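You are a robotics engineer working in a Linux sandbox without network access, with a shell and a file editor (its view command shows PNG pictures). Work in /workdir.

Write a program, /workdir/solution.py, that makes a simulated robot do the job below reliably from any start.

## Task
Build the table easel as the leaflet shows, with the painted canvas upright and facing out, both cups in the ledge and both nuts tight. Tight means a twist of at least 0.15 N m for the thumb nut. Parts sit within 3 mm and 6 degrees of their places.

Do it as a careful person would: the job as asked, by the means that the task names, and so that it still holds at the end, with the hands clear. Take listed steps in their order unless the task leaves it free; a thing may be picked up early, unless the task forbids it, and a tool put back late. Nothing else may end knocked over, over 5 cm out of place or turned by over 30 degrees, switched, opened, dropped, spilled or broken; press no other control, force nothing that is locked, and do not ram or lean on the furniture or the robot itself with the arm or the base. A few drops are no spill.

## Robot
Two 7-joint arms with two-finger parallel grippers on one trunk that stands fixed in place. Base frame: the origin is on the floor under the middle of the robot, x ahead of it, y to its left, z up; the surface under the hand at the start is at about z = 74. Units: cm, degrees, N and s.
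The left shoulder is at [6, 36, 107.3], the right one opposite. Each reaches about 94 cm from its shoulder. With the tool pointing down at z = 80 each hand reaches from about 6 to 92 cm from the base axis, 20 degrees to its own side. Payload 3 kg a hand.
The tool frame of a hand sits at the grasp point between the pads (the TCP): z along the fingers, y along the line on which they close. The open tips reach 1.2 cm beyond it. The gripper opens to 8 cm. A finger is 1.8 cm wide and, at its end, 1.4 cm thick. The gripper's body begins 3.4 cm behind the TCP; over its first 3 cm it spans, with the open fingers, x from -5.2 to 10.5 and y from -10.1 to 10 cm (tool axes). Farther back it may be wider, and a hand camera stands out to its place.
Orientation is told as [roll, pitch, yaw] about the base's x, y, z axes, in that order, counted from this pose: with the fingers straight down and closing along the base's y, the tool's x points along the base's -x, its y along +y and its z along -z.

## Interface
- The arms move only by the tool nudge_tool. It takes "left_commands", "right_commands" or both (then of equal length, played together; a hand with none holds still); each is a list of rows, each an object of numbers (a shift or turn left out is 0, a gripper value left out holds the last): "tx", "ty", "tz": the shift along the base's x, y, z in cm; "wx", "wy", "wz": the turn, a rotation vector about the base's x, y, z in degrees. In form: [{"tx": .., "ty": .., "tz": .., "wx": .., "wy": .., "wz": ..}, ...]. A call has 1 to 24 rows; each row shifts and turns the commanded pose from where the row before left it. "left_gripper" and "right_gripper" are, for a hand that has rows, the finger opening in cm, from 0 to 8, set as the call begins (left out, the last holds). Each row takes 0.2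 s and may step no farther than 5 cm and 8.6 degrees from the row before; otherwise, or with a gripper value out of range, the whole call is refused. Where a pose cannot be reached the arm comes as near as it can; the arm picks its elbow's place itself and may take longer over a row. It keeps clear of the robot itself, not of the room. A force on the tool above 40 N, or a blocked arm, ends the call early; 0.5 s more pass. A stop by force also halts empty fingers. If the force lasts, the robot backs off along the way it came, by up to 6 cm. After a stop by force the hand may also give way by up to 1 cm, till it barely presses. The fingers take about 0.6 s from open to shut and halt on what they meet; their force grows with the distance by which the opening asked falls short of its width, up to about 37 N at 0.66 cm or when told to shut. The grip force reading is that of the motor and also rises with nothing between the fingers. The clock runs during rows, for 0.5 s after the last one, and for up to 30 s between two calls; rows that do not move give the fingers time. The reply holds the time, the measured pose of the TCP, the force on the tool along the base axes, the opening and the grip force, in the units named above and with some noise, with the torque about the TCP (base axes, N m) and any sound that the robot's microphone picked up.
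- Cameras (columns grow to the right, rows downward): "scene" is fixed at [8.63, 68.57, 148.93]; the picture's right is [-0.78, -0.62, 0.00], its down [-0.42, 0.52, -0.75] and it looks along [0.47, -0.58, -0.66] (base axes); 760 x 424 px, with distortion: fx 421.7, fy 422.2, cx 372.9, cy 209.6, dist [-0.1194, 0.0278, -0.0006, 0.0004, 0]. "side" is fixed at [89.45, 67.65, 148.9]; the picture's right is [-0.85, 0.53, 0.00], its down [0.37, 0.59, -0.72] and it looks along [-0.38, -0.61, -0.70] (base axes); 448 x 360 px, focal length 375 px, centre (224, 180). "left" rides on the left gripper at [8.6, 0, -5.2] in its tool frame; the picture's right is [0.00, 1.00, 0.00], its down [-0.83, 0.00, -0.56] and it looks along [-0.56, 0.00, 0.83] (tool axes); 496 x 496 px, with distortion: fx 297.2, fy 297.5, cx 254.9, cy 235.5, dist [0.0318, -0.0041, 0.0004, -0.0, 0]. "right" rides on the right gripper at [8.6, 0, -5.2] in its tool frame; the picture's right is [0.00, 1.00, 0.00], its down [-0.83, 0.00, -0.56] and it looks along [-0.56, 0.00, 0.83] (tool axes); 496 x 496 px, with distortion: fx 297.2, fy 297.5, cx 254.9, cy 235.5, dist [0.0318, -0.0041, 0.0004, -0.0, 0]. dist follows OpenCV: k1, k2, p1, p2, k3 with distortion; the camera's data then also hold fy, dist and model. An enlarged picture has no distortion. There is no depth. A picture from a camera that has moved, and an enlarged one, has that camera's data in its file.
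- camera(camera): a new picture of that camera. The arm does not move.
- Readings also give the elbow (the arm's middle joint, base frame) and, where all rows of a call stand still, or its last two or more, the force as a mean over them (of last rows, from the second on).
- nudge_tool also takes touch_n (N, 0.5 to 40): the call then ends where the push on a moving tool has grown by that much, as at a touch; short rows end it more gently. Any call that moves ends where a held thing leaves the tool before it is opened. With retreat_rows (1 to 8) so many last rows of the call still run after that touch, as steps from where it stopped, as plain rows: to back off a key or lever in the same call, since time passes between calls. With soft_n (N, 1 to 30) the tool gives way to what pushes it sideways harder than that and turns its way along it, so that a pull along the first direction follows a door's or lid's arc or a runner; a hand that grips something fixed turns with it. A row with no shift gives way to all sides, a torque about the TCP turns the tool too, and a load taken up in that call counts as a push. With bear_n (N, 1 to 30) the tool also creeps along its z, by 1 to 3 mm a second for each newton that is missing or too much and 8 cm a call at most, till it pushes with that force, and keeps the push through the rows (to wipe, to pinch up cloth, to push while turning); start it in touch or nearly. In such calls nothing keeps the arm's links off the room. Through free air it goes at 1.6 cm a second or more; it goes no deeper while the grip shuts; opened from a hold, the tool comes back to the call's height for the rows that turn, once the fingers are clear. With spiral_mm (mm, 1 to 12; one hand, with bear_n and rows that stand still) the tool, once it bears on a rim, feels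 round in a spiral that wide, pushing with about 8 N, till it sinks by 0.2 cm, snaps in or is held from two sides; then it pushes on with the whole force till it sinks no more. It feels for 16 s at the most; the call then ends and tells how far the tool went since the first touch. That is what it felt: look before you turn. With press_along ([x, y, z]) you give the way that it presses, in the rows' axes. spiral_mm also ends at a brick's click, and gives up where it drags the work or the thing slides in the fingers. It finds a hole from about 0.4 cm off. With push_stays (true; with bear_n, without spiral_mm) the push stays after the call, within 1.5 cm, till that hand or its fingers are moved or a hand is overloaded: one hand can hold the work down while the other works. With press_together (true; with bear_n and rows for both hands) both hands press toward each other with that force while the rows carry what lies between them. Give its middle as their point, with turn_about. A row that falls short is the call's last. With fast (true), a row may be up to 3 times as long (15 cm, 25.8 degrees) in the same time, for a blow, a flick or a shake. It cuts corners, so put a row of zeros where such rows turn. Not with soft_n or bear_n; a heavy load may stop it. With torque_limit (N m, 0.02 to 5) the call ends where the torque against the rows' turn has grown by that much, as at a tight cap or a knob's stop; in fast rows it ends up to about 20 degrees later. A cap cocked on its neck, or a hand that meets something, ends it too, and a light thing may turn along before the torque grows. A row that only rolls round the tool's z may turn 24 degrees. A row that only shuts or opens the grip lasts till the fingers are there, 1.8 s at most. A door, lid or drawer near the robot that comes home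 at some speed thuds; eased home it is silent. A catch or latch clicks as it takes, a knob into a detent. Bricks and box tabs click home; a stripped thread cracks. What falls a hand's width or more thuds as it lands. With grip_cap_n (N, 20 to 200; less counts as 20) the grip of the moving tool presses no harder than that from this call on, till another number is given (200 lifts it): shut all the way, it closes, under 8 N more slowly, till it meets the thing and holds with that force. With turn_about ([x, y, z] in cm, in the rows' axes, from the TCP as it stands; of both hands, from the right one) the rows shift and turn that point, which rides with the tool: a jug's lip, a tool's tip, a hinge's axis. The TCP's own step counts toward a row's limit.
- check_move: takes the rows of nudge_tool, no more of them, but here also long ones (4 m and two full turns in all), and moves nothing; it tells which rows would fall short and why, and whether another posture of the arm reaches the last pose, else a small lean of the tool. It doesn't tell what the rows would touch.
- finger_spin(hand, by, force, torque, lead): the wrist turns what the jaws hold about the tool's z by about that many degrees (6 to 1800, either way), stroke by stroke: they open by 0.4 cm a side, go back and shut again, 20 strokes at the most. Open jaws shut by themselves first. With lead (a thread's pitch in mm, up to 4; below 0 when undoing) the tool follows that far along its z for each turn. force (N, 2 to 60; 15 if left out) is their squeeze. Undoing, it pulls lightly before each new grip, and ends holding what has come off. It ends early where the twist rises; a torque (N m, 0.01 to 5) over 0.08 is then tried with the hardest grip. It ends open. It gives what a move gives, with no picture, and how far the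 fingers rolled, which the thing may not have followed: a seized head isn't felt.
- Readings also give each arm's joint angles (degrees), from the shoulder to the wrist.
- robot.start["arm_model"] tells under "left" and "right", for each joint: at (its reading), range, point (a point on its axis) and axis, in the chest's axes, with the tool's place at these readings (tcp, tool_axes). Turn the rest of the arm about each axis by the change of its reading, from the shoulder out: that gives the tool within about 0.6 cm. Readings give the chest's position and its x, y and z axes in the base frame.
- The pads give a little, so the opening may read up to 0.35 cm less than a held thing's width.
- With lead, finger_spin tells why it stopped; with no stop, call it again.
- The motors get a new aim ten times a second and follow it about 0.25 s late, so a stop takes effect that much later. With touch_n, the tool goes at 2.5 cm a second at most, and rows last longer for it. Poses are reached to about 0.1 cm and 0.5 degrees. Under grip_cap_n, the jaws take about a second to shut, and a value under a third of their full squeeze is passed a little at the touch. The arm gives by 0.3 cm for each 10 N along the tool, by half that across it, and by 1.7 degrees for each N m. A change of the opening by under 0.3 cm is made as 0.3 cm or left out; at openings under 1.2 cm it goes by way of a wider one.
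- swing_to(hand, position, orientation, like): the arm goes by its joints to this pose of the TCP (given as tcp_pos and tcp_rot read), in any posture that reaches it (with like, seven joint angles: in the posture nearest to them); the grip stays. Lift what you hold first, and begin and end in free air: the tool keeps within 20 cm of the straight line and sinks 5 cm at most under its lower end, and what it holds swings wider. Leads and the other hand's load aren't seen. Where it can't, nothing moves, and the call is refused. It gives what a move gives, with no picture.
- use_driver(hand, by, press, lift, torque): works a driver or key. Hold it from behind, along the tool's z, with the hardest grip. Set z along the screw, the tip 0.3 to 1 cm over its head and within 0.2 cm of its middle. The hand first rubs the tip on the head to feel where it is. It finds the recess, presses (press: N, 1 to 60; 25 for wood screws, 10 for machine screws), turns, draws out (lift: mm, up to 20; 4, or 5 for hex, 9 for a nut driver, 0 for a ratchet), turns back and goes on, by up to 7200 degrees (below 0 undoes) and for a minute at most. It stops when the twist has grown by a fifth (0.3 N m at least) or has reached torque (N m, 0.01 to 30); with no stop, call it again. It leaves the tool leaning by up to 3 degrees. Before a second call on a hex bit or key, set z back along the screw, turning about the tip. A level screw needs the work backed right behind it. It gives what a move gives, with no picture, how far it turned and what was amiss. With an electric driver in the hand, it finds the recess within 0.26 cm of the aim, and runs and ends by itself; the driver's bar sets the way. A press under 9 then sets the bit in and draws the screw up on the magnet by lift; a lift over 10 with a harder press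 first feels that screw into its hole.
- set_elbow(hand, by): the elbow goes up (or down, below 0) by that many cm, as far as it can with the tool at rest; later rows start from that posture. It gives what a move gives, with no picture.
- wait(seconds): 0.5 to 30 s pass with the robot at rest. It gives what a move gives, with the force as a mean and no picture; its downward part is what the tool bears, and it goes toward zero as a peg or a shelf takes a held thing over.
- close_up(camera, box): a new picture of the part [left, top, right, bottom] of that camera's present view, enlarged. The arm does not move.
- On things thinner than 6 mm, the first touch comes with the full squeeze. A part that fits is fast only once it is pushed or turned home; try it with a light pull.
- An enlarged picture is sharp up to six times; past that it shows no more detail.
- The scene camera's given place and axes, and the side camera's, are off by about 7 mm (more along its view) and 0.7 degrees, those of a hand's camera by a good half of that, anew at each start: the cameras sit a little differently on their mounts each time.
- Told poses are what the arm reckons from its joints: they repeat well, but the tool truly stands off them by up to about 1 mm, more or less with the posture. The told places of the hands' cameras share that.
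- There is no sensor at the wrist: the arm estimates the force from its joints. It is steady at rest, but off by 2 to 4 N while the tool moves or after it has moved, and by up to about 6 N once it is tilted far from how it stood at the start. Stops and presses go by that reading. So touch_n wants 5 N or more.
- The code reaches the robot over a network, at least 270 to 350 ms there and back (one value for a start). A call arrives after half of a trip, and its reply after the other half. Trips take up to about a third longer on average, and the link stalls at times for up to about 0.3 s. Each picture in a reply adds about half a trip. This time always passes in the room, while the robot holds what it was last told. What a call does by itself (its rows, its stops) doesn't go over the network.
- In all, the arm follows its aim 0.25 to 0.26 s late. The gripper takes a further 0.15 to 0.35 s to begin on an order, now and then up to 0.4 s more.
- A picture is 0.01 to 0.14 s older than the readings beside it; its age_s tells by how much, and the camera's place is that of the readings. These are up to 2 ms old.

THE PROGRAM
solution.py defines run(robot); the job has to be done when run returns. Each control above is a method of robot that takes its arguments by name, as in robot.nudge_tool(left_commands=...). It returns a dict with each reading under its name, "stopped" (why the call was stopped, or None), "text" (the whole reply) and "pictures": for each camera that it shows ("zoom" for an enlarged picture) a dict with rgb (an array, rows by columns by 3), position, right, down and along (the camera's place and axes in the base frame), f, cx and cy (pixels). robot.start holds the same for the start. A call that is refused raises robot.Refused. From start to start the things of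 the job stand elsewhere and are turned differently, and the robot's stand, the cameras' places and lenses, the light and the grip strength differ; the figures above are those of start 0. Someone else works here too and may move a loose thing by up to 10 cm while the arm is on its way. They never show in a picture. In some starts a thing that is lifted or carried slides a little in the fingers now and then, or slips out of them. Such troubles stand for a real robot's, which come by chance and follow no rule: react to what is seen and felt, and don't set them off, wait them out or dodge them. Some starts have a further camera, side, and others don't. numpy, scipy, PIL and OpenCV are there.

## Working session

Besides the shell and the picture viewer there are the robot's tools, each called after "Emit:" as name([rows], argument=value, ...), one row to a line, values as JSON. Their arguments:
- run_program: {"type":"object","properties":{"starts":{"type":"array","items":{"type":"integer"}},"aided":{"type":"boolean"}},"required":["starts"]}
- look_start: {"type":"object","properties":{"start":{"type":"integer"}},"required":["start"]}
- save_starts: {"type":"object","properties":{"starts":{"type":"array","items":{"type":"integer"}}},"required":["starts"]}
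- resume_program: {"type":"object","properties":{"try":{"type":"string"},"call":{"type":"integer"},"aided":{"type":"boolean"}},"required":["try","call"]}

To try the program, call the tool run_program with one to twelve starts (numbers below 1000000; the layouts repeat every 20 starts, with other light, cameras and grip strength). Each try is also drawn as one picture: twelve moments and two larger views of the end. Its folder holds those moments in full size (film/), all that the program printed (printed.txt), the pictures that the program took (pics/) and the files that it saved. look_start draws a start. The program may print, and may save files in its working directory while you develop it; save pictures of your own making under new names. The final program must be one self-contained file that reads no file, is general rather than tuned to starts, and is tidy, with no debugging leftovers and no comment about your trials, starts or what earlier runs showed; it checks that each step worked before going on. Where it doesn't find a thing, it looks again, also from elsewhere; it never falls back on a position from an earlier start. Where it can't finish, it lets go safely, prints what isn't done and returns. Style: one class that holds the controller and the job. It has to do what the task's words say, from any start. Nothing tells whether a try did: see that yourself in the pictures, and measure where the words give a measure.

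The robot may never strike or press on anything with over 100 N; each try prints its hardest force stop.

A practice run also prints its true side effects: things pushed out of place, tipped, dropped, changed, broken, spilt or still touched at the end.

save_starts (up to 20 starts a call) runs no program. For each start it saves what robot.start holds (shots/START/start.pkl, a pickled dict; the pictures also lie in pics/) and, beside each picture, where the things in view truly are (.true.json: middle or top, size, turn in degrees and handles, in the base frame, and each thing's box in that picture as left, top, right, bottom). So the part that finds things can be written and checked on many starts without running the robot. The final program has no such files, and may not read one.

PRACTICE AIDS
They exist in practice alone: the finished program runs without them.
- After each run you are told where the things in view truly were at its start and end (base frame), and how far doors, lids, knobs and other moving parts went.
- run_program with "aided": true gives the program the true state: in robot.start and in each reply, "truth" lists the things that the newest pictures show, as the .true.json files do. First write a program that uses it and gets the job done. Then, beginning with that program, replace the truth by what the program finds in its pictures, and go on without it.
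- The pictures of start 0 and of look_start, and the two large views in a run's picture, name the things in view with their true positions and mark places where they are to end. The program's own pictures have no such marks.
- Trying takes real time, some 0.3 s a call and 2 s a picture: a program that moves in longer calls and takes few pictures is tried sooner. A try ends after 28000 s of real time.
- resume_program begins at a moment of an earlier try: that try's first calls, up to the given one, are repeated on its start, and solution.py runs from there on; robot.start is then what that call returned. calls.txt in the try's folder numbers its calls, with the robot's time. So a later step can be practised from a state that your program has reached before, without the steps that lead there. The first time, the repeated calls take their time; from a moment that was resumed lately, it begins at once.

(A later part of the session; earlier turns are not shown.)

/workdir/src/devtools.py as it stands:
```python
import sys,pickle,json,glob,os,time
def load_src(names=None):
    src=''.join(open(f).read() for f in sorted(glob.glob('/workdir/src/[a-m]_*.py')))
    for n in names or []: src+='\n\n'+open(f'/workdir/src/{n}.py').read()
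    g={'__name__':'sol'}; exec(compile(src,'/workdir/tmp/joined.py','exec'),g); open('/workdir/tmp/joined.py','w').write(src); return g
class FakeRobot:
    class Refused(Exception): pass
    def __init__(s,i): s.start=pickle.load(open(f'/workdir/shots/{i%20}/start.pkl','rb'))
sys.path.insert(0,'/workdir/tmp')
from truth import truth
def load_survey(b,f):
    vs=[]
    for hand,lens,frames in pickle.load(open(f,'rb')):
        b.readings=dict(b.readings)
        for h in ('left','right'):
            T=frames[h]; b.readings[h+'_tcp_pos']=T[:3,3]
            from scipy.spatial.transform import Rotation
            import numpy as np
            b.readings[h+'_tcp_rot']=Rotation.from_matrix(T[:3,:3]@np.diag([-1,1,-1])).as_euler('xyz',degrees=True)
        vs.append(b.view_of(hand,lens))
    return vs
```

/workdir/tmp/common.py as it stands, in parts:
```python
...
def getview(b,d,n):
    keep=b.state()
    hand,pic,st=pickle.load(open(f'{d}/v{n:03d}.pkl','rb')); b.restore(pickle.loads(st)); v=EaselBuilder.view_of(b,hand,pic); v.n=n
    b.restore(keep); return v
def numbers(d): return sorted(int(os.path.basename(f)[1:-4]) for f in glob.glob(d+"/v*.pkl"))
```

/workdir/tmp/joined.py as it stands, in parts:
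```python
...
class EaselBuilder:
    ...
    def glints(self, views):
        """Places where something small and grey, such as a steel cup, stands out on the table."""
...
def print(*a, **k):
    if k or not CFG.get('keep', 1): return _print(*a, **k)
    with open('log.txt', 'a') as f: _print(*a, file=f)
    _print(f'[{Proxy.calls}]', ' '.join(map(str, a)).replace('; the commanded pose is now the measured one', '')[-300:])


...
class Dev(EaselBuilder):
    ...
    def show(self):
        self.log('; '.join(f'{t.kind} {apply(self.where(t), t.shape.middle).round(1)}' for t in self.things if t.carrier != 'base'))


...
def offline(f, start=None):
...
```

```bash
cd /workdir && cat src/f_handle.py
```

```text
    # ------------------------------------------------------------ looking closely

    def viewpoint(self, hand, point, distance, yaw, pitch):
        """The tool's pose that has the point in the clear part of the camera's view."""
        tool = pose(turn=yaw * Z) @ pose(turn=pitch * Y) @ TOOL_DOWN
        return shifted(tool, point - apply(tool @ self.mount[hand], distance * unit([0, -0.14, 1])))

    def look_at(self, hand, points, distance, yaw=0, pitch=18, without=None):
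        """A picture of these points from the reachable viewpoint that is nearest the one asked."""
        bodies, middle = self.obstacles([self.held(hand)], [OTHER[hand]]), points.mean(0)
        screens = [body for body in bodies if body.owner is not without
                   and body.corners[:, 2].max() > points[:, 2].max() + 2]
        options = []
        for turn, lower in itertools.product(range(-180, 180, 30), (0, 16, 32, -16)):
            tool = self.viewpoint(hand, middle, distance, yaw + turn, pitch - lower)
            covered = self.hidden(points, (tool @ self.mount[hand])[:3, 3], screens, 0).mean()
            options.append((abs(turn) / 60 + abs(lower) / 20 + 8 * covered, tool))
        for _, tool in sorted(options, key=lambda option: option[0]):
            if (self.clearance(apply(tool, self.hand_points(8)), bodies) > 2
                    and self.strain(hand, [tool], bodies) < 1.2):
                self.travel(hand, tool, grip=None if self.held(hand) else 8)
                return self.snap(hand, points, 2)
        raise RuntimeError(f"the {hand} hand has no viewpoint")

    def corners_of(self, thing):
        return apply(self.where(thing), thing.shape.corners)

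    def nearest_hand(self, point):
        return min(HANDS, key=lambda hand: length((point - self.arms[hand]["point"][0])[:2]))

    def best_fit(self, thing, views, slack, axes=np.eye(4)):
        """The fit next to the known place or, if that one is poor, a better one from farther off."""
        result = self.fit(thing, views, slack, axes, search=False)
        for enough, widening, gain in ((0.93, 1, 1), (0.75, 4, 1.15)):
            if result.supports[-1] < enough:
                wider = self.fit(thing, views, np.multiply(slack, widening), axes)
                result = wider if wider.found > gain * result.found else result
        return result

    def locate(self, thing, views, slack, axes=np.eye(4), needed=0.4):
        """Corrects the thing's place from pictures, the last of which has to show it there."""
        result = self.best_fit(thing, views, slack, axes)
        if result.supports[-1] < needed * (0.7 if thing.kind == "cup" else 1):
            if thing.carrier is None and thing is not self.base:
                self.forget(thing)
            raise RuntimeError(f"the {thing.kind} is not where it was expected")
        thing.place = result.place

    def find_easel(self, views, slack, without=None):
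        """Corrects the base's place from it and the ledge and rail on it; tells if they showed."""
        parts = [thing for thing in self.things if thing.kind in ("ledge", "rail")
                 and thing.carrier == "base" and thing is not without]
        model = joined([(self.base.shape, np.eye(4))] + [(part.shape, part.place) for part in parts])
        origin = self.base.place[:3, 3]
        height = self.surface_under(origin) + np.clip(origin[2] - self.surface_under(origin), -0.2, 0.2)
        level = pose([*origin[:2], height], heading(self.base.place) * Z)
        result = self.best_fit(new_thing("easel", level, None, model, (self.base, *parts)), views,
                               [slack, slack, 0.1, 0.1, 0.1, 4 * slack])
        showed = result.supports[-1] > 0.4 and result.found > 20
        if showed:
            self.base.place = result.place
        return showed

    def calibrate(self, hand):
        """Measures how the camera sits on the hand, from views of one part from all sides."""
        self.park(OTHER[hand])
        thing = min(self.loose("base") + self.loose("rail"), key=lambda t: (
            length((t.place[:3, 3] - self.arms[hand]["point"][0])[:2]) - 1.5 * t.shape.size))
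        views = [self.look_at(hand, self.corners_of(thing), distance, -SIDE[hand] * yaw, pitch)
                 for distance, yaw, pitch in
                 [(30, -60, 10), (38, 0, 30), (26, 0, -5), (30, 90, 18), (28, 170, 10)]]
        for slack in (0.5, 0.2):
            result = self.fit(thing, views, [slack] * 3 + [2] * 3, calibrate=True)
            if min(result.supports) < 0.45:
                raise RuntimeError(f"the views of the {thing.kind} disagree")
            thing.place = result.place
            self.mount_error[hand] = self.mount_error[hand] @ result.remount
        self.calibrated.add(hand)

    # ------------------------------------------------------------ taking and letting go

    def set_grip(self, hand, opening):
        self.follow(hand, [], grip=opening, rest=6)

    def reach_for(self, hand, thing, hold):
        """Brings the open fingers round a thing, looking at it on the way."""
        views = []
        for back, slack in ((BACK_OFF, 0.5), (3.5, 0.2)):
            goal = self.where(thing) @ hold.frame @ pose(-back * Z)
            if views:
                self.move(hand, goal)
            else:
                self.travel(hand, goal, grip=hold.width + hold.play)
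            views.append(self.snap(hand, self.corners_of(thing), 1.5))
            if thing.carrier in HANDS:
                self.locate(thing, views, [slack / 2] * 3 + [1] * 3, thing.place @ hold.frame)
            else:
                self.locate(thing, views, [slack, slack, 0.15, 1, 1, 8 * slack])
        goal = self.where(thing) @ hold.frame
        self.move(hand, goal @ pose(-1.5 * Z), step=1)
        self.follow(hand, [goal], step=0.4, touch_n=8)
        if length(self.tool(hand)[:3, 3] - goal[:3, 3]) > 0.45:
            raise RuntimeError(f"the fingers met something on their way round the {thing.kind}")

    def take(self, hand, thing, hold):
        """Closes a hand on a thing that lies in the room or is in the other hand."""
        self.reach_for(hand, thing, hold)
        self.set_grip(hand, 0)
        if not -0.55 < self.opening(hand) - hold.width < 0.3:
            self.set_grip(hand, hold.width + hold.play)
            raise RuntimeError(f"the fingers did not close on the {thing.kind}")
        giver = thing.carrier
        self.hand_to(hand, thing)
        self.centre_in_hand(thing, hold)
        if giver:
            self.let_go(giver)
            self.park(giver)
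        else:
            self.move(hand, shifted(self.tool(hand), 4 * Z), step=1.5)
        self.check_hold(hand)

    @staticmethod
    def centre_in_hand(thing, hold):
        """The pads set the part square and midway between them."""
        place = pose(turn=swing(thing.place[:3, :3] @ hold.frame[:3, 1], Y)) @ thing.place
        thing.place = shifted(place, -(place @ hold.frame)[1, 3] * Y)
        thing.width = hold.width

    def check_hold(self, hand):
        """Measures how the part sits in the fingers; it may have slid."""
        thing = self.held(hand)
        if self.opening(hand) < thing.width - 0.6:
            raise RuntimeError(f"the {thing.kind} slipped out of the fingers")
        view = self.snap(hand, self.corners_of(thing))
        self.locate(thing, [view], [0.15, 0.06, 0.15, 0.4, 2, 0.4])

    def let_go(self, hand):
        """Opens the fingers a little and draws them back."""
        self.set_grip(hand, self.opening(hand) + 1.2)
        self.move(hand, self.tool(hand) @ pose(-BACK_OFF * Z), step=2)

    def move(self, hand, goal, step=2.5):
        """A short, straight move through free air."""
        stopped = self.follow(hand, [goal], step=step)
        if stopped:
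            raise RuntimeError(f"the {hand} hand was stopped ({stopped})")

    def set_down(self, hand, place):
        """Lowers the held thing on this place till it touches, and leaves it there."""
        thing = self.held(hand)
        self.travel(hand, shifted(place, 1.5 * Z) @ inverse(thing.place))
        self.check_hold(hand)
        goal = place @ inverse(thing.place)
        self.move(hand, shifted(goal, 0.7 * Z))
        self.follow(hand, [shifted(goal, -0.2 * Z)], step=0.15, touch_n=5)
        self.hand_to(None, thing)
        thing.place = placed_at(thing.place, [*thing.place[:2, 3], place[2, 3]])
        self.let_go(hand)

    def lay_down(self, hand):
        """Gets rid of a held part at a free place on the board, in a stable pose if it can."""
        thing = self.held(hand)
        self.move(hand, shifted(self.tool(hand), 2 * Z))
        held_as, bodies = thing.place, self.obstacles([thing])
        rests = [(held_as @ pose(turn=turn * Z), up)
                 for turn in thing.shape.turns for up in thing.shape.rests]
        rests.sort(key=lambda rest: rest[0][2, :3] @ rest[1])
        rests = rests[:2] + [(held_as, self.where(thing)[2, :3])]
        for (thing.place, up), tight in itertools.product(rests, (False, True)):
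            places = self.free_places(thing, self.where(thing)[:3, 3], (0, 90, -90, 180), up, tight)
            for place in itertools.islice(places, 60):
                if self.effort(hand, place @ inverse(thing.place), thing.width + 1.2, bodies) < 3:
                    return self.set_down(hand, place)
        self.follow(hand, [shifted(self.tool(hand), -35 * Z)], step=0.5, touch_n=5)
        self.forget(thing)
        return self.let_go(hand)

    def carry(self, way):
        """Moves a thing to another place on the board."""
        if not way:
            raise RuntimeError("a part can't be moved to where it is needed")
        self.park(OTHER[way.hand])
        self.take(way.hand, way.thing, way.hold)
        way.thing.place = way.thing.place @ inverse(way.twin)
        self.set_down(way.hand, way.place)

    # ------------------------------------------------------------ putting a part in its place

    def hover(self, thing, seat, gap):
        """The tool's pose that has the held part this far over the mouth of its seat."""
        return shifted(self.base.place @ seat, (thing.shape.lead + gap) * Z) @ inverse(thing.place)

    def guides(self, kind, seat):
        """What a part has to meet, where that isn't the base itself, and at which points."""
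        uprights = [thing for thing in self.things if thing.kind == "upright"]
        if kind == "nut":
            stud = new_thing("stud", pose((seat[0, 3], 0, 2.6)), "base", parts=uprights)
            return [(stud, seat[:3, 3])]
        if kind in ("ledge", "rail"):
            return [(thing, apply(thing.place, 20 * Z)) for thing in uprights]
        return [(thing, apply(seat, x * X)) for thing in self.things if thing.kind == "ledge"
                for x in {"canvas": (-7, 7), "cup": (0,)}.get(kind, ())]

    def find_seat(self, kind, seat, views, slack):
        """Finds the easel in the views, and corrects the seat for the play of the parts on it."""
        showed, found = self.find_easel(views, slack), []
        for guide, point in self.guides(kind, seat):
            lean = 0.4 * (guide.kind != "stud")
            result = self.fit(guide, views, [0.12, 0.12, 0.06, lean, lean, 2 * lean])
            if result.support > 0.35 and result.found > 8:
                found.append((point, apply(result.place @ inverse(guide.place), point)))
        if not showed and not found:
            raise RuntimeError("the easel is not where it was expected")
        if len(found) == 2:
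            seat = seat @ pose(turn=Z * swing(*np.diff(found, axis=0)[0]))
        return shifted(seat, np.diff(found, axis=1).mean(0)[0]) if found else seat

    def line_up(self, hand, seat):
        """Brings the held part over its seat, with both in the same pictures; returns the seat."""
        thing, views, found = self.held(hand), [], seat
        for (back, aside), slack in zip((*thing.shape.peeks, (0, 0)), (0.3, 0.1, 0.05)):
            goal = self.hover(thing, pose(-aside * Y) @ found, 0.6) @ pose(-back * Z)
            if views:
                self.move(hand, goal)
            else:
                self.travel(hand, goal)
            if back:
                self.check_hold(hand)
            if back and thing.kind in ("rail", "nut", "cup"):
                views += [self.snap(hand, apply(self.base.place, [point]), 2.5)
                          for _, point in self.guides(thing.kind, seat)]
            views.append(self.snap(hand))
            found = self.find_seat(thing.kind, seat, views, slack)
        self.settle(hand, self.hover(thing, found, 0.4))
        return found

    def shortfall(self, hand, seat):
        """How far the held part is above its seat."""
        thing = self.held(hand)
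        return (self.where(thing) - self.base.place @ seat)[2, 3]

    def lower(self, hand, seat, beyond, force):
        """Lowers the held part to its seat and this far beyond, or till it meets this force."""
        thing, stopped = self.held(hand), None
        while not stopped and self.shortfall(hand, seat) + beyond > 0.12:
            gap = max(self.shortfall(hand, seat) - 3, -beyond)
            goal = self.hover(thing, seat, gap - thing.shape.lead)
            stopped = self.follow(hand, [goal], step=0.3 if gap > 0 else 0.2, touch_n=force)
            if gap <= 0:
                return
            self.check_hold(hand)

    def push_home(self, hand, seat):
        """Puts the part into its seat. Pressing on the ledge's ends would lever it up again."""
        thing = self.held(hand)
        for feel in (False, True, False):
            if thing.kind in ("ledge", "cup"):
                self.lower(hand, seat, -0.05, 6)
            else:
                self.lower(hand, seat, 0.2, 8)
                if feel and self.shortfall(hand, seat) > thing.shape.lead / 2:
                    self.follow(hand, [], rest=4, bear_n=12, spiral_mm=4, press_along=DOWNWARD)
                self.follow(hand, [], rest=8, bear_n=15, press_along=DOWNWARD)
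            self.check_hold(hand)
            if self.shortfall(hand, seat) < 0.3:
                return True
        return False

    def fetch(self, kind, seat):
        """Gets a part of this kind into a hand that can seat it; returns that hand and the seat."""
        things = self.loose(kind)
        if not things:
            raise RuntimeError(f"no {kind} was found")
        for _ in range(4):
            known = {}
            way = self.direct_way(things, seat, known) or self.handover_way(things, seat, known)
            if way:
                break
            self.carry(self.staging_way(things, seat, known) or self.freeing_way(things)
                       or self.clearing_way(things))
        else:
            raise RuntimeError(f"there is no way to take the {kind}")
        self.park(OTHER[way.hand])
        self.take(way.hand, way.thing, way.hold)
        if not hasattr(way, "meeting"):
            return way.hand, way.seat
        self.travel(way.hand, way.meeting @ inverse(way.thing.place))
        self.check_hold(way.hand)
        self.take(OTHER[way.hand], way.thing, way.second_hold)
        return OTHER[way.hand], way.seat

    def start_nut(self, hand, seat):
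        """Slips the nut over the stud's tip, down to where the thread takes it."""
        self.lower(hand, seat, -0.65, 6)
        self.follow(hand, [], rest=4, bear_n=6, press_along=DOWNWARD)
        if self.shortfall(hand, seat) > 0.9:
            self.follow(hand, [], rest=4, bear_n=8, spiral_mm=3, press_along=DOWNWARD)
        self.check_hold(hand)
        return self.shortfall(hand, seat) < 0.9

    def spin(self, hand, degrees):
        """Turns the nut between the jaws; returns whether the twist reached the torque."""
        stopped = self.act("finger_spin", hand=hand, by=degrees, lead=1, force=20, torque=NUT_TORQUE)
        return "torque" in (stopped or "")

    def tighten(self, nut):
        """Runs a started nut down till the twist has twice reached the torque."""
        ways = self.ways_to_take(nut, nut.shape.grasps)
        if not ways:
            raise RuntimeError("no hand can reach the nut")
        hand, hold, stops = ways[0].hand, ways[0].hold, 0
        self.park(OTHER[hand])
        self.reach_for(hand, nut, hold)
        for _ in range(10):
            stops += self.spin(hand, 900)
            view = self.snap(hand, self.corners_of(nut))
            self.locate(nut, [view], [0.15, 0.15, 0.2, 0.5, 0.5, 0.01])
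            if stops == 2:
                return self.let_go(hand)
            point = apply(self.where(nut), hold.frame[:3, 3])
            self.settle(hand, frame_of(point, -Z, self.tool(hand)[:3, 0]))
        raise RuntimeError("the nut does not come tight")

    def mount_part(self, kind, seat):
        """Fetches a part, puts it in its seat and lets it go; returns the part."""
        hand, goal = self.fetch(kind, seat)
        thing = self.held(hand)
        for _ in range(3):
            found = self.line_up(hand, goal)
            if (self.start_nut if kind == "nut" else self.push_home)(hand, found):
                break
            self.move(hand, self.hover(thing, found, 2), step=1)
        else:
            raise RuntimeError(f"the {thing.kind} did not go in")
        self.hand_to("base", thing)
        thing.place, thing.seat = thing.place @ inverse(goal) @ seat, seat
        if kind == "nut":
            self.spin(hand, 360)
        self.let_go(hand)
        return thing

    def inspect(self, thing):
        """Checks that a part sits in its seat; one that doesn't counts as loose again."""
        hand = min(HANDS, key=lambda hand: length((self.tool(hand) - self.where(thing))[:3, 3]))
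        views = [self.snap(hand)]
        for yaw in (0, 60, -60, None):
            thing.place = thing.seat
            self.find_easel(views, 0.25, thing)
            self.locate(thing, views, [0.15, 0.15, 0.15, 1, 1, 1], needed=0)
            result = self.fit(thing, views, [0.05, 0.05, 0.05, 0.5, 0.5, 0.5], search=False)
            shift, turn = difference(thing.seat, thing.place)
            if result.support > 0.45 and result.found > 10 and length(shift) < 0.45 and length(turn) < 6:
                thing.place = thing.seat
                return
            if yaw is not None:
                self.park(OTHER[hand])
                views.append(self.look_at(hand, self.corners_of(thing), 28, yaw, 0, thing))
        self.hand_to(None, thing)
        thing.seat = None
        raise RuntimeError(f"the {thing.kind} is not in its seat")
```

```bash
cd /workdir && cat src/x_dev.py src/x_run1.py src/build.py tmp/common.py tmp/ed.py tmp/log.sh
```

```text
import json, pickle, time, os, traceback
np.set_printoptions(precision=2, suppress=True, linewidth=170)
CFG = json.load(open('/workdir/tmp/dev.json'))




_print = print
def print(*a, **k):
    if k or not CFG.get('keep', 1): return _print(*a, **k)
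    with open('log.txt', 'a') as f: _print(*a, file=f)
    _print(f'[{Proxy.calls}]', ' '.join(map(str, a)).replace('; the commanded pose is now the measured one', '')[-300:])


class Proxy:
    calls = 0
    def __init__(s, robot, n=0):
        s.robot = robot; s.n = n; s.start = robot.start; s.Refused = robot.Refused; s.truth = robot.start.get('truth')
    def __getattr__(s, name):
        f = getattr(s.robot, name)
        def call(**k):
            s.n += 1; Proxy.calls = s.n
            r = f(**k)
            s.last = r
            return r
        return call


class Dev(EaselBuilder):
    verbose = CFG.get('verbose', 1)
    def log(self, *a):
        if self.verbose:
            with open('log.txt' if CFG.get('keep', 1) else '/dev/stdout', 'a') as f: print(f'[{self.robot.n}]', *a, file=f)
    def view_of(self, hand, picture):
        v = super().view_of(hand, picture); v.n = self.robot.n
        v.state = pickle.dumps(self.state())
        if CFG.get('keep', 1): pickle.dump((hand, picture, v.state), open(f'v{v.n:03d}.pkl', 'wb'))
        return v
    def state(self):
        things = [{k: v for k, v in vars(t).items() if k != 'shape' or t.kind == 'cloth'} for t in self.things]
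        d = {k: v for k, v in vars(self).items() if k not in ('robot', 'locate', 'troubles', 'things', 'base', 'board', 'lens', 'readings', 'body_points', 'finger_points', 'part_points', 'table')}
        return dict(d=d, things=things, n=self.robot.n, table=None if self.table is None else np.packbits(self.table),
                    readings={k: v for k, v in self.readings.items() if k not in ('pictures', 'truth')})
    def restore(self, st):
        vars(self).update(st['d']); self.readings = st['readings']
        self.table = None if st['table'] is None else np.unpackbits(st['table'])[:GRID_SIZE[0] * GRID_SIZE[1]].reshape(GRID_SIZE)
        self.things = [Record(**{'shape': SHAPES.get(t['kind']), 'seat': None, 'parts': (), **t}) for t in st['things']]
        for t in self.things:
            if t.seat is not None: t.seat = min((s for k, s in STEPS), key=lambda s: abs(s - t.seat).sum())
        if self.things and 'calibrated' not in st['d']: self.calibrated = set(HANDS)
        self.base = next((t for t in self.things if t.kind == 'base'), None)
        self.board = next((t for t in self.things if t.kind == 'board'), None)
    def checkpoint(self, name):
        pickle.dump((self.state(), {h: dict(self.lens[h]) for h in HANDS}), open(f'state_{name}.pkl', 'wb'))
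        self.log(f'== {name} cpu {time.process_time():.0f}')
    def fit(self, thing, views, slack, *a, **k):
        r = super().fit(thing, views, slack, *a, **k)
        if any(thing is t for t in self.things) or thing.kind in ('stud', 'easel'):
            sh = apply(r.place, thing.shape.middle) - apply(thing.place, thing.shape.middle); tu = difference(thing.place, r.place)[1]
            if self.verbose > 1 or min(r.supports) < 0.5:
                self.log(f'  fit {thing.kind}@{thing.carrier} v{getattr(views[-1], "n", 0)} sup', np.array(r.supports), 'n=%d' % r.found, 'd', sh, tu.round(1), 'sd', r.doubt[:3] if r.found else '')
            if r.found and CFG.get('keep', 1):
                v = views[-1]; f = f'o{v.n:03d}.png'
                im = cv2.imread(f) if os.path.exists(f) else cv2.resize(v.lens['rgb'][:, :, ::-1], None, fx=1.5, fy=1.5)
                for u in r.marks[-1].pixels: cv2.circle(im, tuple(np.rint((u + .5) * 1.5 - .5).astype(int).tolist()), 1, (255, 0, 0) if thing.carrier in HANDS else (0, 0, 255), -1)
                cv2.imwrite(f, im)
        return r
    def act(self, control, **a):
        s = super().act(control, **a)
        hand = a.get('hand') or ('left' if 'left_commands' in a else 'right')
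        opts = {k: v for k, v in a.items() if not k.endswith('commands')}
        if s or (self.verbose > 1 and (set(opts) & {'bear_n', 'touch_n', 'by'})):
            self.log(' ', control, hand, opts, '->', s, 'F', self.readings[hand + '_wrist_force'], 'at', self.tool(hand)[:3, 3], 'op', self.opening(hand))
        if ('spiral_mm' in a or control == 'finger_spin') and self.verbose > 1 or 'thud' in self.readings['text'] or 'click' in self.readings['text']:
            self.log('   text:', [l for l in self.readings['text'].split('\n') if not l.startswith(('left_', 'right_', 'chest', 'clock'))])
        return s
    def can_follow(self, hand, path):
        ok = super().can_follow(hand, path)
        if not ok: self.log('  cannot follow', hand, 'to', path[-1][:3, 3].round(), 'top %.0f' % max(p[2, 3] for p in path), getattr(self.robot, 'last', {}).get('text', '')[:200])
        return ok
    def shortfall(self, *a):
        r = super().shortfall(*a)
        if self.verbose > 1: self.log('  shortfall %.2f' % r)
        return r
    def take(self, hand, thing, hold):
        t = self.where(thing) @ hold.frame
        self.log('take', thing.kind, hand, 'at', t[:3, 3].round(1), 'z', t[:3, 2], 'x', t[:3, 0])
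        return super().take(hand, thing, hold)
    def free_hands(self):
        self.troubles = getattr(self, 'troubles', 0) + 1
        self.log('free_hands')
        if self.troubles > CFG.get('tries', 99): raise SystemError('dev: enough')
        return super().free_hands()
    def inspect(self, thing):
        n = self.robot.n; keep = self.locate; out = []
        def spy(t, *a, **k):
            keep(t, *a, **k)
            if t is thing: out.append(difference(t.seat, t.place))
        self.locate = spy
        try: return super().inspect(thing)
        finally:
            del self.locate
            self.log('inspect', thing.kind, *[f'{s} {t.round(1)}' for s, t in out])
    def show(self):
        self.log('; '.join(f'{t.kind} {apply(self.where(t), t.shape.middle).round(1)}' for t in self.things if t.carrier != 'base'))


def make(robot):
    if 'arm_model' in robot.start and not CFG.get('state'):
        return Dev(Proxy(robot))
    st, lens = pickle.load(open(CFG['state'], 'rb'))
    p = Proxy(robot, st['n'])
    p.start = {**st['readings'], 'pictures': lens}
    b = Dev(p); b.restore(st)
    for t in b.things:
        if t.carrier == 'base' and t.kind in ('rail', 'canvas'): t.place = dict(STEPS)[t.kind]
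    return b


def offline(f, start=None):
    st = pickle.load(open(f, 'rb'))
    st = st[0] if len(st) == 2 else pickle.loads(st[2])
    i = int(f.split('_start')[1].split('/')[0])
    class R: Refused = Exception
    R.start = pickle.load(open(f'/workdir/shots/{i % 20}/start.pkl', 'rb'))
    if os.path.exists(os.path.dirname(f) + '/start.pkl'): R.start = pickle.load(open(os.path.dirname(f) + '/start.pkl', 'rb'))
    b = Dev(Proxy(R)); b.restore({**st, 'd': {**st['d']}})
    CFG['keep'] = 0
    return b
def run(robot):
    b = make(robot)
    first = CFG.get('first', -2)
    if first <= -2: pickle.dump(robot.start, open('start.pkl', 'wb'))
    try:
        if CFG.get('survey'): b.look_round((0, 0, 0)); b.show()
        if first <= -2:
            assert b.persist(b.find_parts)
            if b.verbose: b.show()
            b.checkpoint('-1')
        if first <= -1 < CFG.get('last', 99):
            assert b.persist(b.position_base); b.checkpoint('0')
        for i, (kind, seat) in enumerate(STEPS):
            if first <= i < CFG.get('last', 99):
                assert b.persist(b.do_step, kind, seat); b.checkpoint(str(i + 1))
        b.troubles = 0; b.free_hands(); print('FINISHED')
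    except (RuntimeError, SystemError, AssertionError):
        print(traceback.format_exc()[-200:])
import sys,glob
src=''.join(open(f).read() for f in sorted(glob.glob('/workdir/src/[a-m]_*.py')))
for n in sys.argv[1:]: src+='\n\n'+open(f'/workdir/src/{n}.py').read()
compile(src,'solution.py','exec')
open('/workdir/solution.py','w').write(src)
import sys; sys.path.insert(0,'/workdir/src')
from devtools import *
G=load_src(['x_dev']); globals().update(G)
def getview(b,d,n):
    keep=b.state()
    hand,pic,st=pickle.load(open(f'{d}/v{n:03d}.pkl','rb')); b.restore(pickle.loads(st)); v=EaselBuilder.view_of(b,hand,pic); v.n=n
    b.restore(keep); return v
def numbers(d): return sorted(int(os.path.basename(f)[1:-4]) for f in glob.glob(d+"/v*.pkl"))
def sub(p,*pairs):
    p='/workdir/src/'+p+'.py'
    s=open(p).read()
    for a,b in zip(pairs[::2],pairs[1::2]):
        assert a in s,(p,a)
        s=s.replace(a,b)
    open(p,'w').write(s)
def cut(p,start,end,new):
    p='/workdir/src/'+p+'.py'
    s=open(p).read()
    a=s.index(start); b=s.index(end,a) if end else len(s)
    open(p,'w').write(s[:a]+new+s[b:])
#!/bin/bash
# log.sh RUN [grep pattern]
f=$(ls -d /workdir/runs/$1* | tail -1)/log.txt
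sed 's/stopped in row.*as the tool got/TOUCH/; s/  */ /g; s/\[ /[/g' $f | grep -E "${2:-.}" | cut -c1-${3:-220}
```

```bash
cd /workdir && ls runs | tail -30; bash tmp/log.sh 035*148 . 200 | grep -v "cannot follow" | head -150
```

```text
026_start13
026_start19
026_start3
030_start0
031_start101
031_start102
031_start103
031_start104
031_start105
031_start106
034_start122
034_start124
034_start125
034_start127
034_start129
034_start130
034_start131
034_start132
034_start133
034_start136
035_start140
035_start142
035_start148
035_start152
035_start154
035_start155
035_start156
035_start157
035_start158
035_start159
[22] fit board@None v19 sup [0.81 0.4 1. 1. 0.67 0.64] n=239 d [-0.04 -0.19 -0.08] [-0. 0. -0.4] sd [0.02 0.02 0.02]
[22] fit board@None v19 sup [0.81 0.18 1. 0.99 0.68 0.45] n=223 d [0.03 -0.19 -0.08] [-0. 0. -0.4] sd [0.02 0.02 0.02]
[72] board [57.8 12.3 74.4]; leaflet [87.9 5.1 87.2]; canvas [68.4 -10.2 82.3]; base [59.9 12.3 76.2]; ledge [65.5 37.6 75.8]; rail [60.2 -9.3 75.8]; upright [47.1 38.5 75.7]; upright [52.1 38.3 75.7]
[72] == -1 cpu 56
[74] take cup right at [44.8 16.6 77.4] z [0.01 -0. -1. ] x [0.4 -0.92 0.01]
[84] nudge_tool right {} -> stopped in row 5 (right hand): the held thing left the tool; the commanded pose is now the measured one F [-1.1, -0.9, -2.0] at [44.78 16.52 81.4 ] op 0.0
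Trouble: the right hand was stopped (stopped in row 5 (right hand): the held thing left the tool; the commanded pose is now the measured one).
[84] free_hands
[162] take nut right at [54. 0.8 76.2] z [0. 0. -1.] x [0.5 -0.86 -0. ]
[165] fit nut@None v165 sup [0.27] n=36 d [0.04 -0.07 0.22] [0.9 1.1 -2.6] sd [0.01 0.02 0.03]
[177] nudge_tool right {'touch_n': 5} -> TOUCH F [0.1, -0.4, -1.1] at [53.24 -3.5 76.48] op 2.38
[179] take base right at [59.9 12.3 76.4] z [0. -0. -1.] x [-0.04 -1. -0. ]
[194] nudge_tool right {'touch_n': 5} -> TOUCH F [0.6, -0.7, -3.7] at [53.53 15.54 76.49] op 3.2
[203] == 0 cpu 92
[204] take stretcher left at [56.3 38.3 76.5] z [-0.02 -0.42 -0.91] x [-0.04 -0.91 0.42]
[218] take stretcher right at [55.9 -4.8 96.7] z [-0.24 0.7 -0.67] x [-0.66 0.39 0.64]
[246] nudge_tool right {'touch_n': 8} -> TOUCH F [-0.7, -0.5, -0.7] at [45.84 15.81 79.48] op 1.7
[249] nudge_tool right {'touch_n': 8} -> TOUCH F [-1.3, -1.0, -0.5] at [45.84 15.85 79.42] op 1.7
[250] nudge_tool right {'bear_n': 15, 'press_along': [0, 0, -1]} -> stopped in row 3 (right hand): the force on the tool passed its limit at 40 N (the readings are from after the stop); the commanded 
[252] nudge_tool right {'touch_n': 8} -> TOUCH F [-0.3, -0.3, 1.1] at [45.88 15.97 79.34] op 1.7
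[253] nudge_tool right {'bear_n': 15, 'press_along': [0, 0, -1]} -> stopped in row 3 (right hand): the force on the tool passed its limit at 40 N (the readings are from after the stop); the commanded 
[268] nudge_tool right {'touch_n': 8} -> TOUCH F [-0.6, -1.0, -0.2] at [45.96 16.21 79.38] op 1.7
[271] nudge_tool right {'touch_n': 8} -> TOUCH F [0.3, -2.8, 1.1] at [46.04 16.35 79.03] op 1.73
[274] nudge_tool right {'touch_n': 8} -> TOUCH F [-1.2, -2.4, 0.5] at [46.11 16.58 79.03] op 1.73
[290] nudge_tool right {'touch_n': 8} -> TOUCH F [-1.0, 0.0, 0.9] at [46.09 16.37 79.05] op 1.73
[292] fit stretcher@right v292 sup [0.49] n=25 d [0.41 -0.01 0.13] [-0.4 -0.5 -0.1] sd [0.01 0.01 0.04]
[293] nudge_tool right {'touch_n': 8} -> TOUCH F [-0.7, 0.0, -0.2] at [46.12 16.59 79.09] op 1.73
[296] fit stretcher@right v296 sup [0.47] n=24 d [0.4 -0.01 0.14] [-0.2 -0.5 -0.1] sd [0.01 0.01 0.03]
[297] nudge_tool right {'touch_n': 8} -> TOUCH F [-0.4, 0.3, 0.4] at [46.26 16.72 79.05] op 1.73
[299] fit stretcher@right v299 sup [0.46] n=24 d [0.35 0. 0.12] [-0. -1.7 -0.2] sd [0.01 0.01 0.03]
Trouble: the stretcher did not go in.
[300] free_hands
[306] nudge_tool right {'touch_n': 5} -> TOUCH F [-0.1, -2.2, -0.5] at [69.92 9.87 77.16] op 1.73
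[333] fit upright@None v322 sup [0.58 0.72 0.5 ] n=208 d [0.02 -0.03 -0.02] [0.4 0.3 -0. ] sd [0.02 0.02 0.03]
[344] take cup right at [48. 18.2 77.4] z [0.01 0. -1. ] x [0.39 -0.92 -0. ]
[348] fit cup@None v348 sup [0.28] n=21 d [-0.04 0.09 -0.14] [0. 0.1 -2.3] sd [0.01 0.02 0.03]
[355] fit cup@right v355 sup [0.43] n=20 d [0.02 -0.01 -0.02] [-0.2 0. -0. ] sd [0.02 0.01 0.01]
[360] nudge_tool right {'touch_n': 5} -> TOUCH F [-0.9, -0.3, -1.3] at [52.71 -15.4 77.33] op 3.37
[362] take stretcher right at [69.8 9.8 77.1] z [0. 0. -1.] x [-0.02 -1. -0. ]
[385] nudge_tool right {'touch_n': 8} -> TOUCH F [-1.6, -0.2, 0.8] at [46.16 16.46 78.8 ] op 1.73
[390] inspect stretcher [0.02 0.01 0.07] [-0.2 -0.5 0.1]
[390] == 1 cpu 120
[394] take upright left at [52.2 40.8 76.5] z [0.02 0.5 -0.87] x [0.04 0.87 0.5 ]
[417] nudge_tool left {'touch_n': 8} -> TOUCH F [-0.5, 2.4, -1.5] at [53.74 11.33 85.67] op 1.73
[422] inspect upright [0.06 0.03 -0.02] [0. 0.3 0.2]
[422] == 2 cpu 125
[423] take upright left at [47.2 41. 76.5] z [0.02 0.5 -0.87] x [0.04 0.87 0.5 ]
[447] nudge_tool left {'touch_n': 8} -> TOUCH F [1.0, 2.7, 0.8] at [54.7 22.49 85.59] op 1.73
[452] inspect upright [0.02 -0.04 0.02] [0.2 0. -0.6]
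[452] == 3 cpu 130
[453] take brace left at [46.2 -8. 76.3] z [-0.01 -0.21 -0.98] x [0.05 0.98 -0.21]
[467] take brace right at [55.9 5.1 109. ] z [-0.3 0.76 -0.57] x [0.93 0.11 -0.34]
[471] fit brace@left v471 sup [0.28] n=11 d [-0.01 -0.11 -0.07] [0. -0.1 0.3] sd [0.11 0.03 0.14]
[496] nudge_tool right {'touch_n': 8} -> TOUCH F [-1.1, -1.0, 0.6] at [50.5 10.38 80.37] op 1.36
[504] inspect brace [-0.02 0.9 0.39] [2.2 -0.1 -0.2] [-0.03 0.12 -0.08] [0.9 -0.1 -0. ]
[504] == 4 cpu 140
[507] take brace left at [45.5 -23.4 76.4] z [-0.01 -0.21 -0.98] x [0.04 0.98 -0.21]
[511] fit brace@None v511 sup [0.49] n=46 d [0.06 0.08 -0.01] [2.8 0.5 -0.5] sd [0. 0.02 0.01]
[521] take brace right at [55.8 5. 109. ] z [-0.3 0.76 -0.57] x [0.93 0.12 -0.34]
[550] nudge_tool right {'touch_n': 8} -> TOUCH F [-0.1, -0.8, 1.0] at [50.68 22.44 81.23] op 1.36
[555] inspect brace [-0.04 0.17 -0.04] [-0.2 -0.1 0.1]
[555] == 5 cpu 150
[555] take brace right at [46.5 -0.3 76.3] z [-0. -0.05 -1. ] x [0.05 1. -0.05]
[560] fit brace@None v560 sup [0.35] n=33 d [0.02 0.08 0.05] [0.3 0.1 0.5] sd [0.02 0.03 0.04]
Trouble: the right hand has no clear route.
[592] free_hands
[598] nudge_tool right {'touch_n': 5} -> TOUCH F [-0.3, -2.2, 0.4] at [46.98 -6.35 76.53] op 4.25
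[647] fit cup@None v647 sup [0.44 0.58 0.59] n=166 d [-0.01 -0.06 0.03] [-0.3 0.7 -0.1] sd [0.01 0.02 0.04]
[647] take brace right at [47. -6.3 76.4] z [-0.01 -0.21 -0.98] x [0.05 0.98 -0.21]
[661] take brace left at [56.8 -2.8 108. ] z [-0.23 -0.8 -0.56] x [-0.85 -0.12 0.52]
[678] nudge_tool left {} -> stopped in row 22 (left hand): the held thing left the tool; the commanded pose is now the measured one F [1.1, 1.6, 0.6] at [60.72 10.51 86.87] op 0.0
Trouble: the left hand did not arrive (stopped in row 22 (left hand): the held thing left the tool; the commanded pose is now the measured one).
[678] free_hands
[703] fit cup@None v700 sup [0.46 0.57 0.8 ] n=233 d [0.14 -0.11 -0.07] [-0.2 -0.3 -0.4] sd [0.02 0.01 0.04]
[703] fit cup@None v692 sup [0.38 0.68 0.56] n=189 d [-0.03 0.07 0.05] [0. -0.1 -0.4] sd [0.01 0.03 0.04]
[703] take brace right at [45.8 -15.7 76.4] z [-0.01 -0.21 -0.98] x [0.05 0.98 -0.21]
[713] fit brace@right v713 sup [0.23] n=20 d [0.15 0.01 -0. ] [0.3 2.1 -0.4] sd [0.03 0.01 0.02]
[717] take brace left at [56.7 -2.9 108.4] z [-0.25 -0.77 -0.59] x [-0.86 -0.1 0.5 ]
[738] fit brace@left v738 sup [0.17] n=7 d [0.2 0.02 -0.13] [-0.1 1.8 0.2] sd [0.04 0.01 0.04]
[738] fit brace@left v738 sup [0.23] n=10 d [0.07 0.01 -0.33] [-0.2 1.5 0.4] sd [0.03 0.01 0.02]
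[738] fit brace@left v738 sup [0.39] n=20 d [0.37 0.15 -0.67] [-5.8 5.6 -0.8] sd [0.03 0.01 0.04]
Trouble: the brace is not where it was expected.
[738] free_hands
[745] fit brace@left v745 sup [0.12] n=5 d [0.06 0.02 -0.1 ] [0. 0.9 -0.1] sd [0.08 0.01 0.04]
[745] fit brace@left v745 sup [0.08] n=3 d [0.11 0.03 -0.13] [-0. 1.5 0. ] sd [0.09 0.01 0.04]
[745] fit brace@left v745 sup [0.24] n=12 d [0.41 -0. -0.5 ] [-0. 7.1 0.1] sd [0.04 0.03 0.03]
Trouble: the brace is not where it was expected.
[745] free_hands
[750] fit brace@left v750 sup [0.1] n=4 d [-0.01 -0. 0. ] [-0. -0.1 0.1] sd [0.1 0.01 0.05]
[750] fit brace@left v750 sup [0.14] n=6 d [0.15 0.02 -0.14] [-0.1 0.7 0.2] sd [0.07 0.01 0.03]
[750] fit brace@left v750 sup [0.29] n=14 d [0.15 -0.01 -0.59] [-0. 4.4 0.3] sd [0.04 0.01 0.02]
Trouble: the brace is not where it was expected.
[750] free_hands
[755] fit brace@left v755 sup [0.13] n=5 d [0.05 0.01 -0.05] [0.1 0.4 -0.2] sd [0.09 0.01 0.04]
[755] fit brace@left v755 sup [0.14] n=6 d [0.17 0.03 -0.15] [-0.1 1. 0.2] sd [0.08 0.01 0.04]
[755] fit brace@left v755 sup [0.25] n=12 d [0.23 0. -0.59] [-0.2 1.3 0.1] sd [0.04 0.03 0.02]
Trouble: the brace is not where it was expected.
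[755] free_hands
[760] fit brace@left v760 sup [0.12] n=5 d [-0.04 -0.01 0.05] [-0. -0.4 0.1] sd [0.1 0.01 0.05]
[760] fit brace@left v760 sup [0.12] n=5 d [0.06 0.04 -0.1 ] [-0.1 0.8 0.2] sd [0.08 0.01 0.04]
[760] fit brace@left v760 sup [0.21] n=10 d [0.22 0. -0.59] [-0.1 1.3 -0. ] sd [0.04 0.03 0.02]
Trouble: the brace is not where it was expected.
eback (most recent call last):
 File "solution.py", line 1940, in run
 assert b.persist(b.do_step, kind, seat); b.checkpoint(str(i + 1))
 ~~~~~~~~~^^^^^^^^^^^^^^^^^^^^^^^
AssertionError
```

```bash
cd /workdir && for s in 140 148 159; do echo == $s; bash tmp/log.sh 035*$s "cannot follow|no clear route|out of reach" 330 | awk '{k=$1; c[k]++; if (NR<4 || /Trouble/) print}' | head -14; done; cat tmp/views.py tmp/trace.py tmp/why.py
```

```text
== 140
[410] cannot follow right to [42. -6. 84.] top 108 right hand would fall short: row 2 (row 2: the arm is stretched; short by 0.8 cm and 0.0 degrees; another posture of the arm reaches the last pose)
[411] cannot follow right to [42. -6. 84.] top 124 right hand would fall short: row 3, 4, 5, 6, 7, 8, 9 (row 3: the arm is stretched; short by 4.1 cm and 0.0 degrees; another posture of the arm reaches the last pose)
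[816] cannot follow right to [40. 28. 82.] top 112 right hand would fall short: row 17, 18, 19, 20 (row 17: the arm would meet the other arm; short by 2.9 cm and 4.0 degrees; another posture of the arm reaches the last pose)
Trouble: the right hand has no clear route.
Trouble: the right hand has no clear route.
== 148
[568] cannot follow right to [56. -5. 108.] top 108 right hand would fall short: row 4, 5, 6, 7, 8, 9, 10, 11, 12, 13, 14, 15 (row 4: joint 2, 7 at its end (1 is at the shoulder); short by 1.9 cm and 10.0 degrees; another posture of the arm reaches the
[569] cannot follow right to [56. -5. 108.] top 108 right hand would fall short: row 5, 6, 7, 8, 9, 10, 11, 12, 13, 14, 15, 16 (row 5: joint 2, 7 at its end (1 is at the shoulder); short by 1.6 cm and 9.0 degrees; another posture of the arm reaches the
[570] cannot follow right to [56. -5. 108.] top 108 right hand would fall short: row 5, 6, 7, 8, 9, 10, 11, 12, 13, 14, 15, 16 (row 5: joint 2, 7 at its end (1 is at the shoulder); short by 1.3 cm and 9.0 degrees; another posture of the arm reaches the
Trouble: the right hand has no clear route.
== 159
[229] cannot follow right to [52. -4. 106.] top 113 right hand would fall short: row 4 (row 4: the arm would meet the other arm; short by 2.3 cm and 0.0 degrees; another posture of the arm reaches the last pose)
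[230] cannot follow right to [52. -4. 106.] top 117 right hand would fall short: row 4 (row 4: the arm is stretched; short by 1.1 cm and 0.0 degrees; another posture of the arm reaches the last pose)
[231] cannot follow right to [52. -4. 106.] top 121 right hand would fall short: row 4, 5, 6 (row 4: the arm would meet the other arm; short by 1.2 cm and 0.0 degrees; another posture of the arm reaches the last pose)
Trouble: the right hand has no clear route.
Trouble: the right hand did not arrive (out of reach).
# views.py RUN cols n1 n2 ... : montage of views (overlay if there is one)
import sys,glob,pickle,os,cv2,numpy as np
d=sorted(glob.glob(f'/workdir/runs/{sys.argv[1]}*'))[-1]; cols=int(sys.argv[2]); ims=[]; S=min(560,1680//cols)
for n in sys.argv[3:]:
    f=f'{d}/o{int(n):03d}.png'
    im=cv2.imread(f) if os.path.exists(f) else pickle.load(open(f'{d}/v{int(n):03d}.pkl','rb'))[1]['rgb'][:,:,::-1]
    im=cv2.resize(np.ascontiguousarray(im[::-1,::-1]),(S,S),interpolation=cv2.INTER_AREA); cv2.putText(im,n,(3,14),0,.5,(0,0,255)); ims.append(im)
while len(ims)%cols: ims.append(ims[0]*0)
cv2.imwrite('/workdir/tmp/a.png',np.vstack([np.hstack(ims[i:i+cols]) for i in range(0,len(ims),cols)]))
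# trace.py RUN kind n0 n1 : in-hand / place of a thing at each view
from common import *
d=sorted(glob.glob(f'/workdir/runs/{sys.argv[1]}*'))[-1]
for n in numbers(d):
    if int(sys.argv[3])<=n<=int(sys.argv[4]):
        hand,pic,st=pickle.load(open(f'{d}/v{n:03d}.pkl','rb')); st=pickle.loads(st)
        base=[t for t in st['things'] if t['kind']=='base'][0]
        out=[f"{t['carrier']} {t['place'][:3,3]} {Rotation.from_matrix(t['place'][:3,:3]).as_rotvec(degrees=True).round(1)}" for t in st['things'] if t['kind']==sys.argv[2] and (t['carrier'] in HANDS or len(sys.argv)>5)]
        print(n,hand,np.array(st['readings'][hand+'_tcp_pos']),'base',base['place'][:3,3],'%.1f'%heading(base['place']),*out)
from common import *
def why(b,hand,tool,opening,thing,rise=0):
    points=b.hand_points(opening); bodies=b.obstacles([thing])
    swept = np.concatenate([apply(tool, points - back * Z) for back in (0, 2, 5, BACK_OFF)]+ [apply(tool, points) + up * Z for up in np.arange(2, rise + 4, 2)])
    c={}
    for x in bodies:
        r=b.clearance(swept,[x],0)
        if r<.7: c[x.owner.kind]=round(float(min(r,c.get(x.owner.kind,9))),2)
    g=swept[:,2].min()-74
    if g<0.3: c['table']=round(float(g),2)
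    q=b.posture(hand,tool)
    print('  ',hand,'z',tool[:3,2],'x',tool[:3,0],c,None if q is None else q.round(),'%.2f %.2f %.2f'%(b.strain(hand,[tool]),b.strain(hand,[tool],bodies),b.effort(hand,tool,opening,bodies,rise)))
```

```bash
cd /workdir && export OMP_NUM_THREADS=1; ls runs/035_start148/v*.pkl | sed 's/.*v//; s/.pkl//' | awk '$1>80 && $1<165' | tr '\n' ' '; cat > tmp/q.py <<'EOF'
from common import *
d='/workdir/runs/035_start148'
ns=[n for n in numbers(d) if 84<n<163]
b=offline(f'{d}/v{ns[6]:03d}.pkl')
views=[getview(b,d,n) for n in ns[:6]]
print(ns[:6]); b.verbose=1; b.show()
print([s.round(1) for s in b.glints(views)])
EOF
python3 tmp/q.py
```

```text
090 093 096 101 104 107 112 117 120 125 130 135 138 143 147 151 154 160 [90, 93, 96, 101, 104, 107]
[array([49.4, 17.8, 74.9]), array([ 45.2, -37.8,  74. ]), array([38.2, 37.8, 74. ]), array([ 60.6, -37.8,  74. ]), array([37.9, 57.7, 74. ]), array([ 34.4, -24.6,  74. ]), array([ 42.1, -47.6,  74. ]), array([63.4, 10.8, 74.9])]
; brace [46.4 -1.2 75.5]; brace [ 45.5 -24.3  75.6]; brace [46.2 -8.9 75.5]; nut [54.   0.8 75.4]; nut [54.2 -8.7 75.4]; cloth [ 53.6 -49.   76.2]; cloth [ 82.8 -46.9  76.2]; holder [ 68.4 -10.2  75.3]; cup [ 56.7 -22.1  76.7]
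```

```bash
cd /workdir && export OMP_NUM_THREADS=1; python3 tmp/views.py 035_start148 4 77 80 93 96 107 112 117 120
```

```text
Traceback (most recent call last):
  File "/workdir/tmp/views.py", line 6, in <module>
    im=cv2.imread(f) if os.path.exists(f) else pickle.load(open(f'{d}/v{int(n):03d}.pkl','rb'))[1]['rgb'][:,:,::-1]
                                                           ~~~~^^^^^^^^^^^^^^^^^^^^^^^^^^^^^^^
FileNotFoundError: [Errno 2] No such file or directory: '/workdir/runs/035_start148/v077.pkl'
```

View /workdir/tmp/a.png

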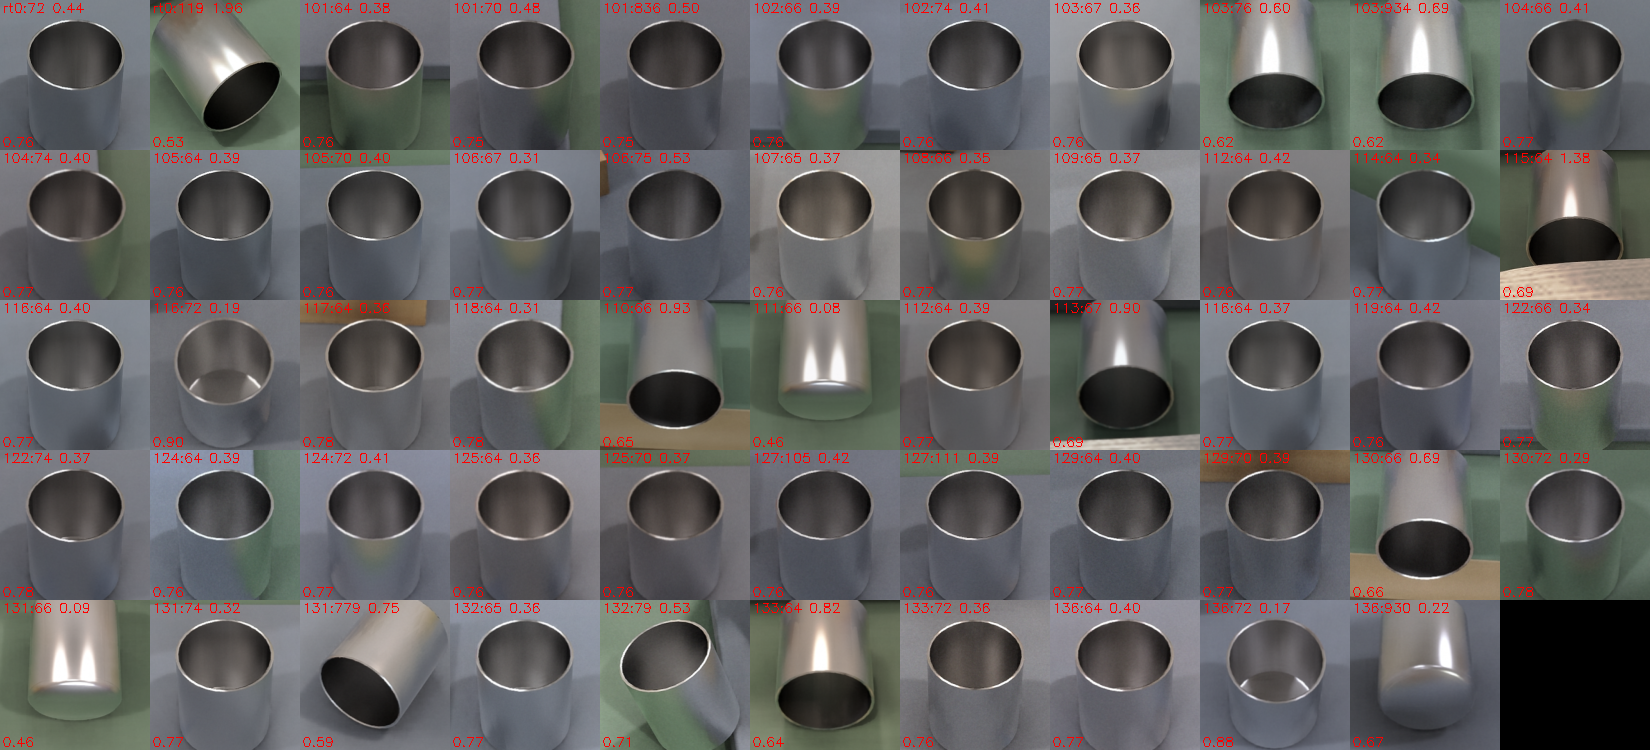

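```bash
cd /workdir && export OMP_NUM_THREADS=1; ls runs/035_start148/v0[78]*.pkl;  python3 tmp/views.py 035_start148 4 93 96 107 112 117 120 125 130 && echo ok
```

```text
runs/035_start148/v072.pkl
runs/035_start148/v078.pkl
runs/035_start148/v080.pkl
ok
```

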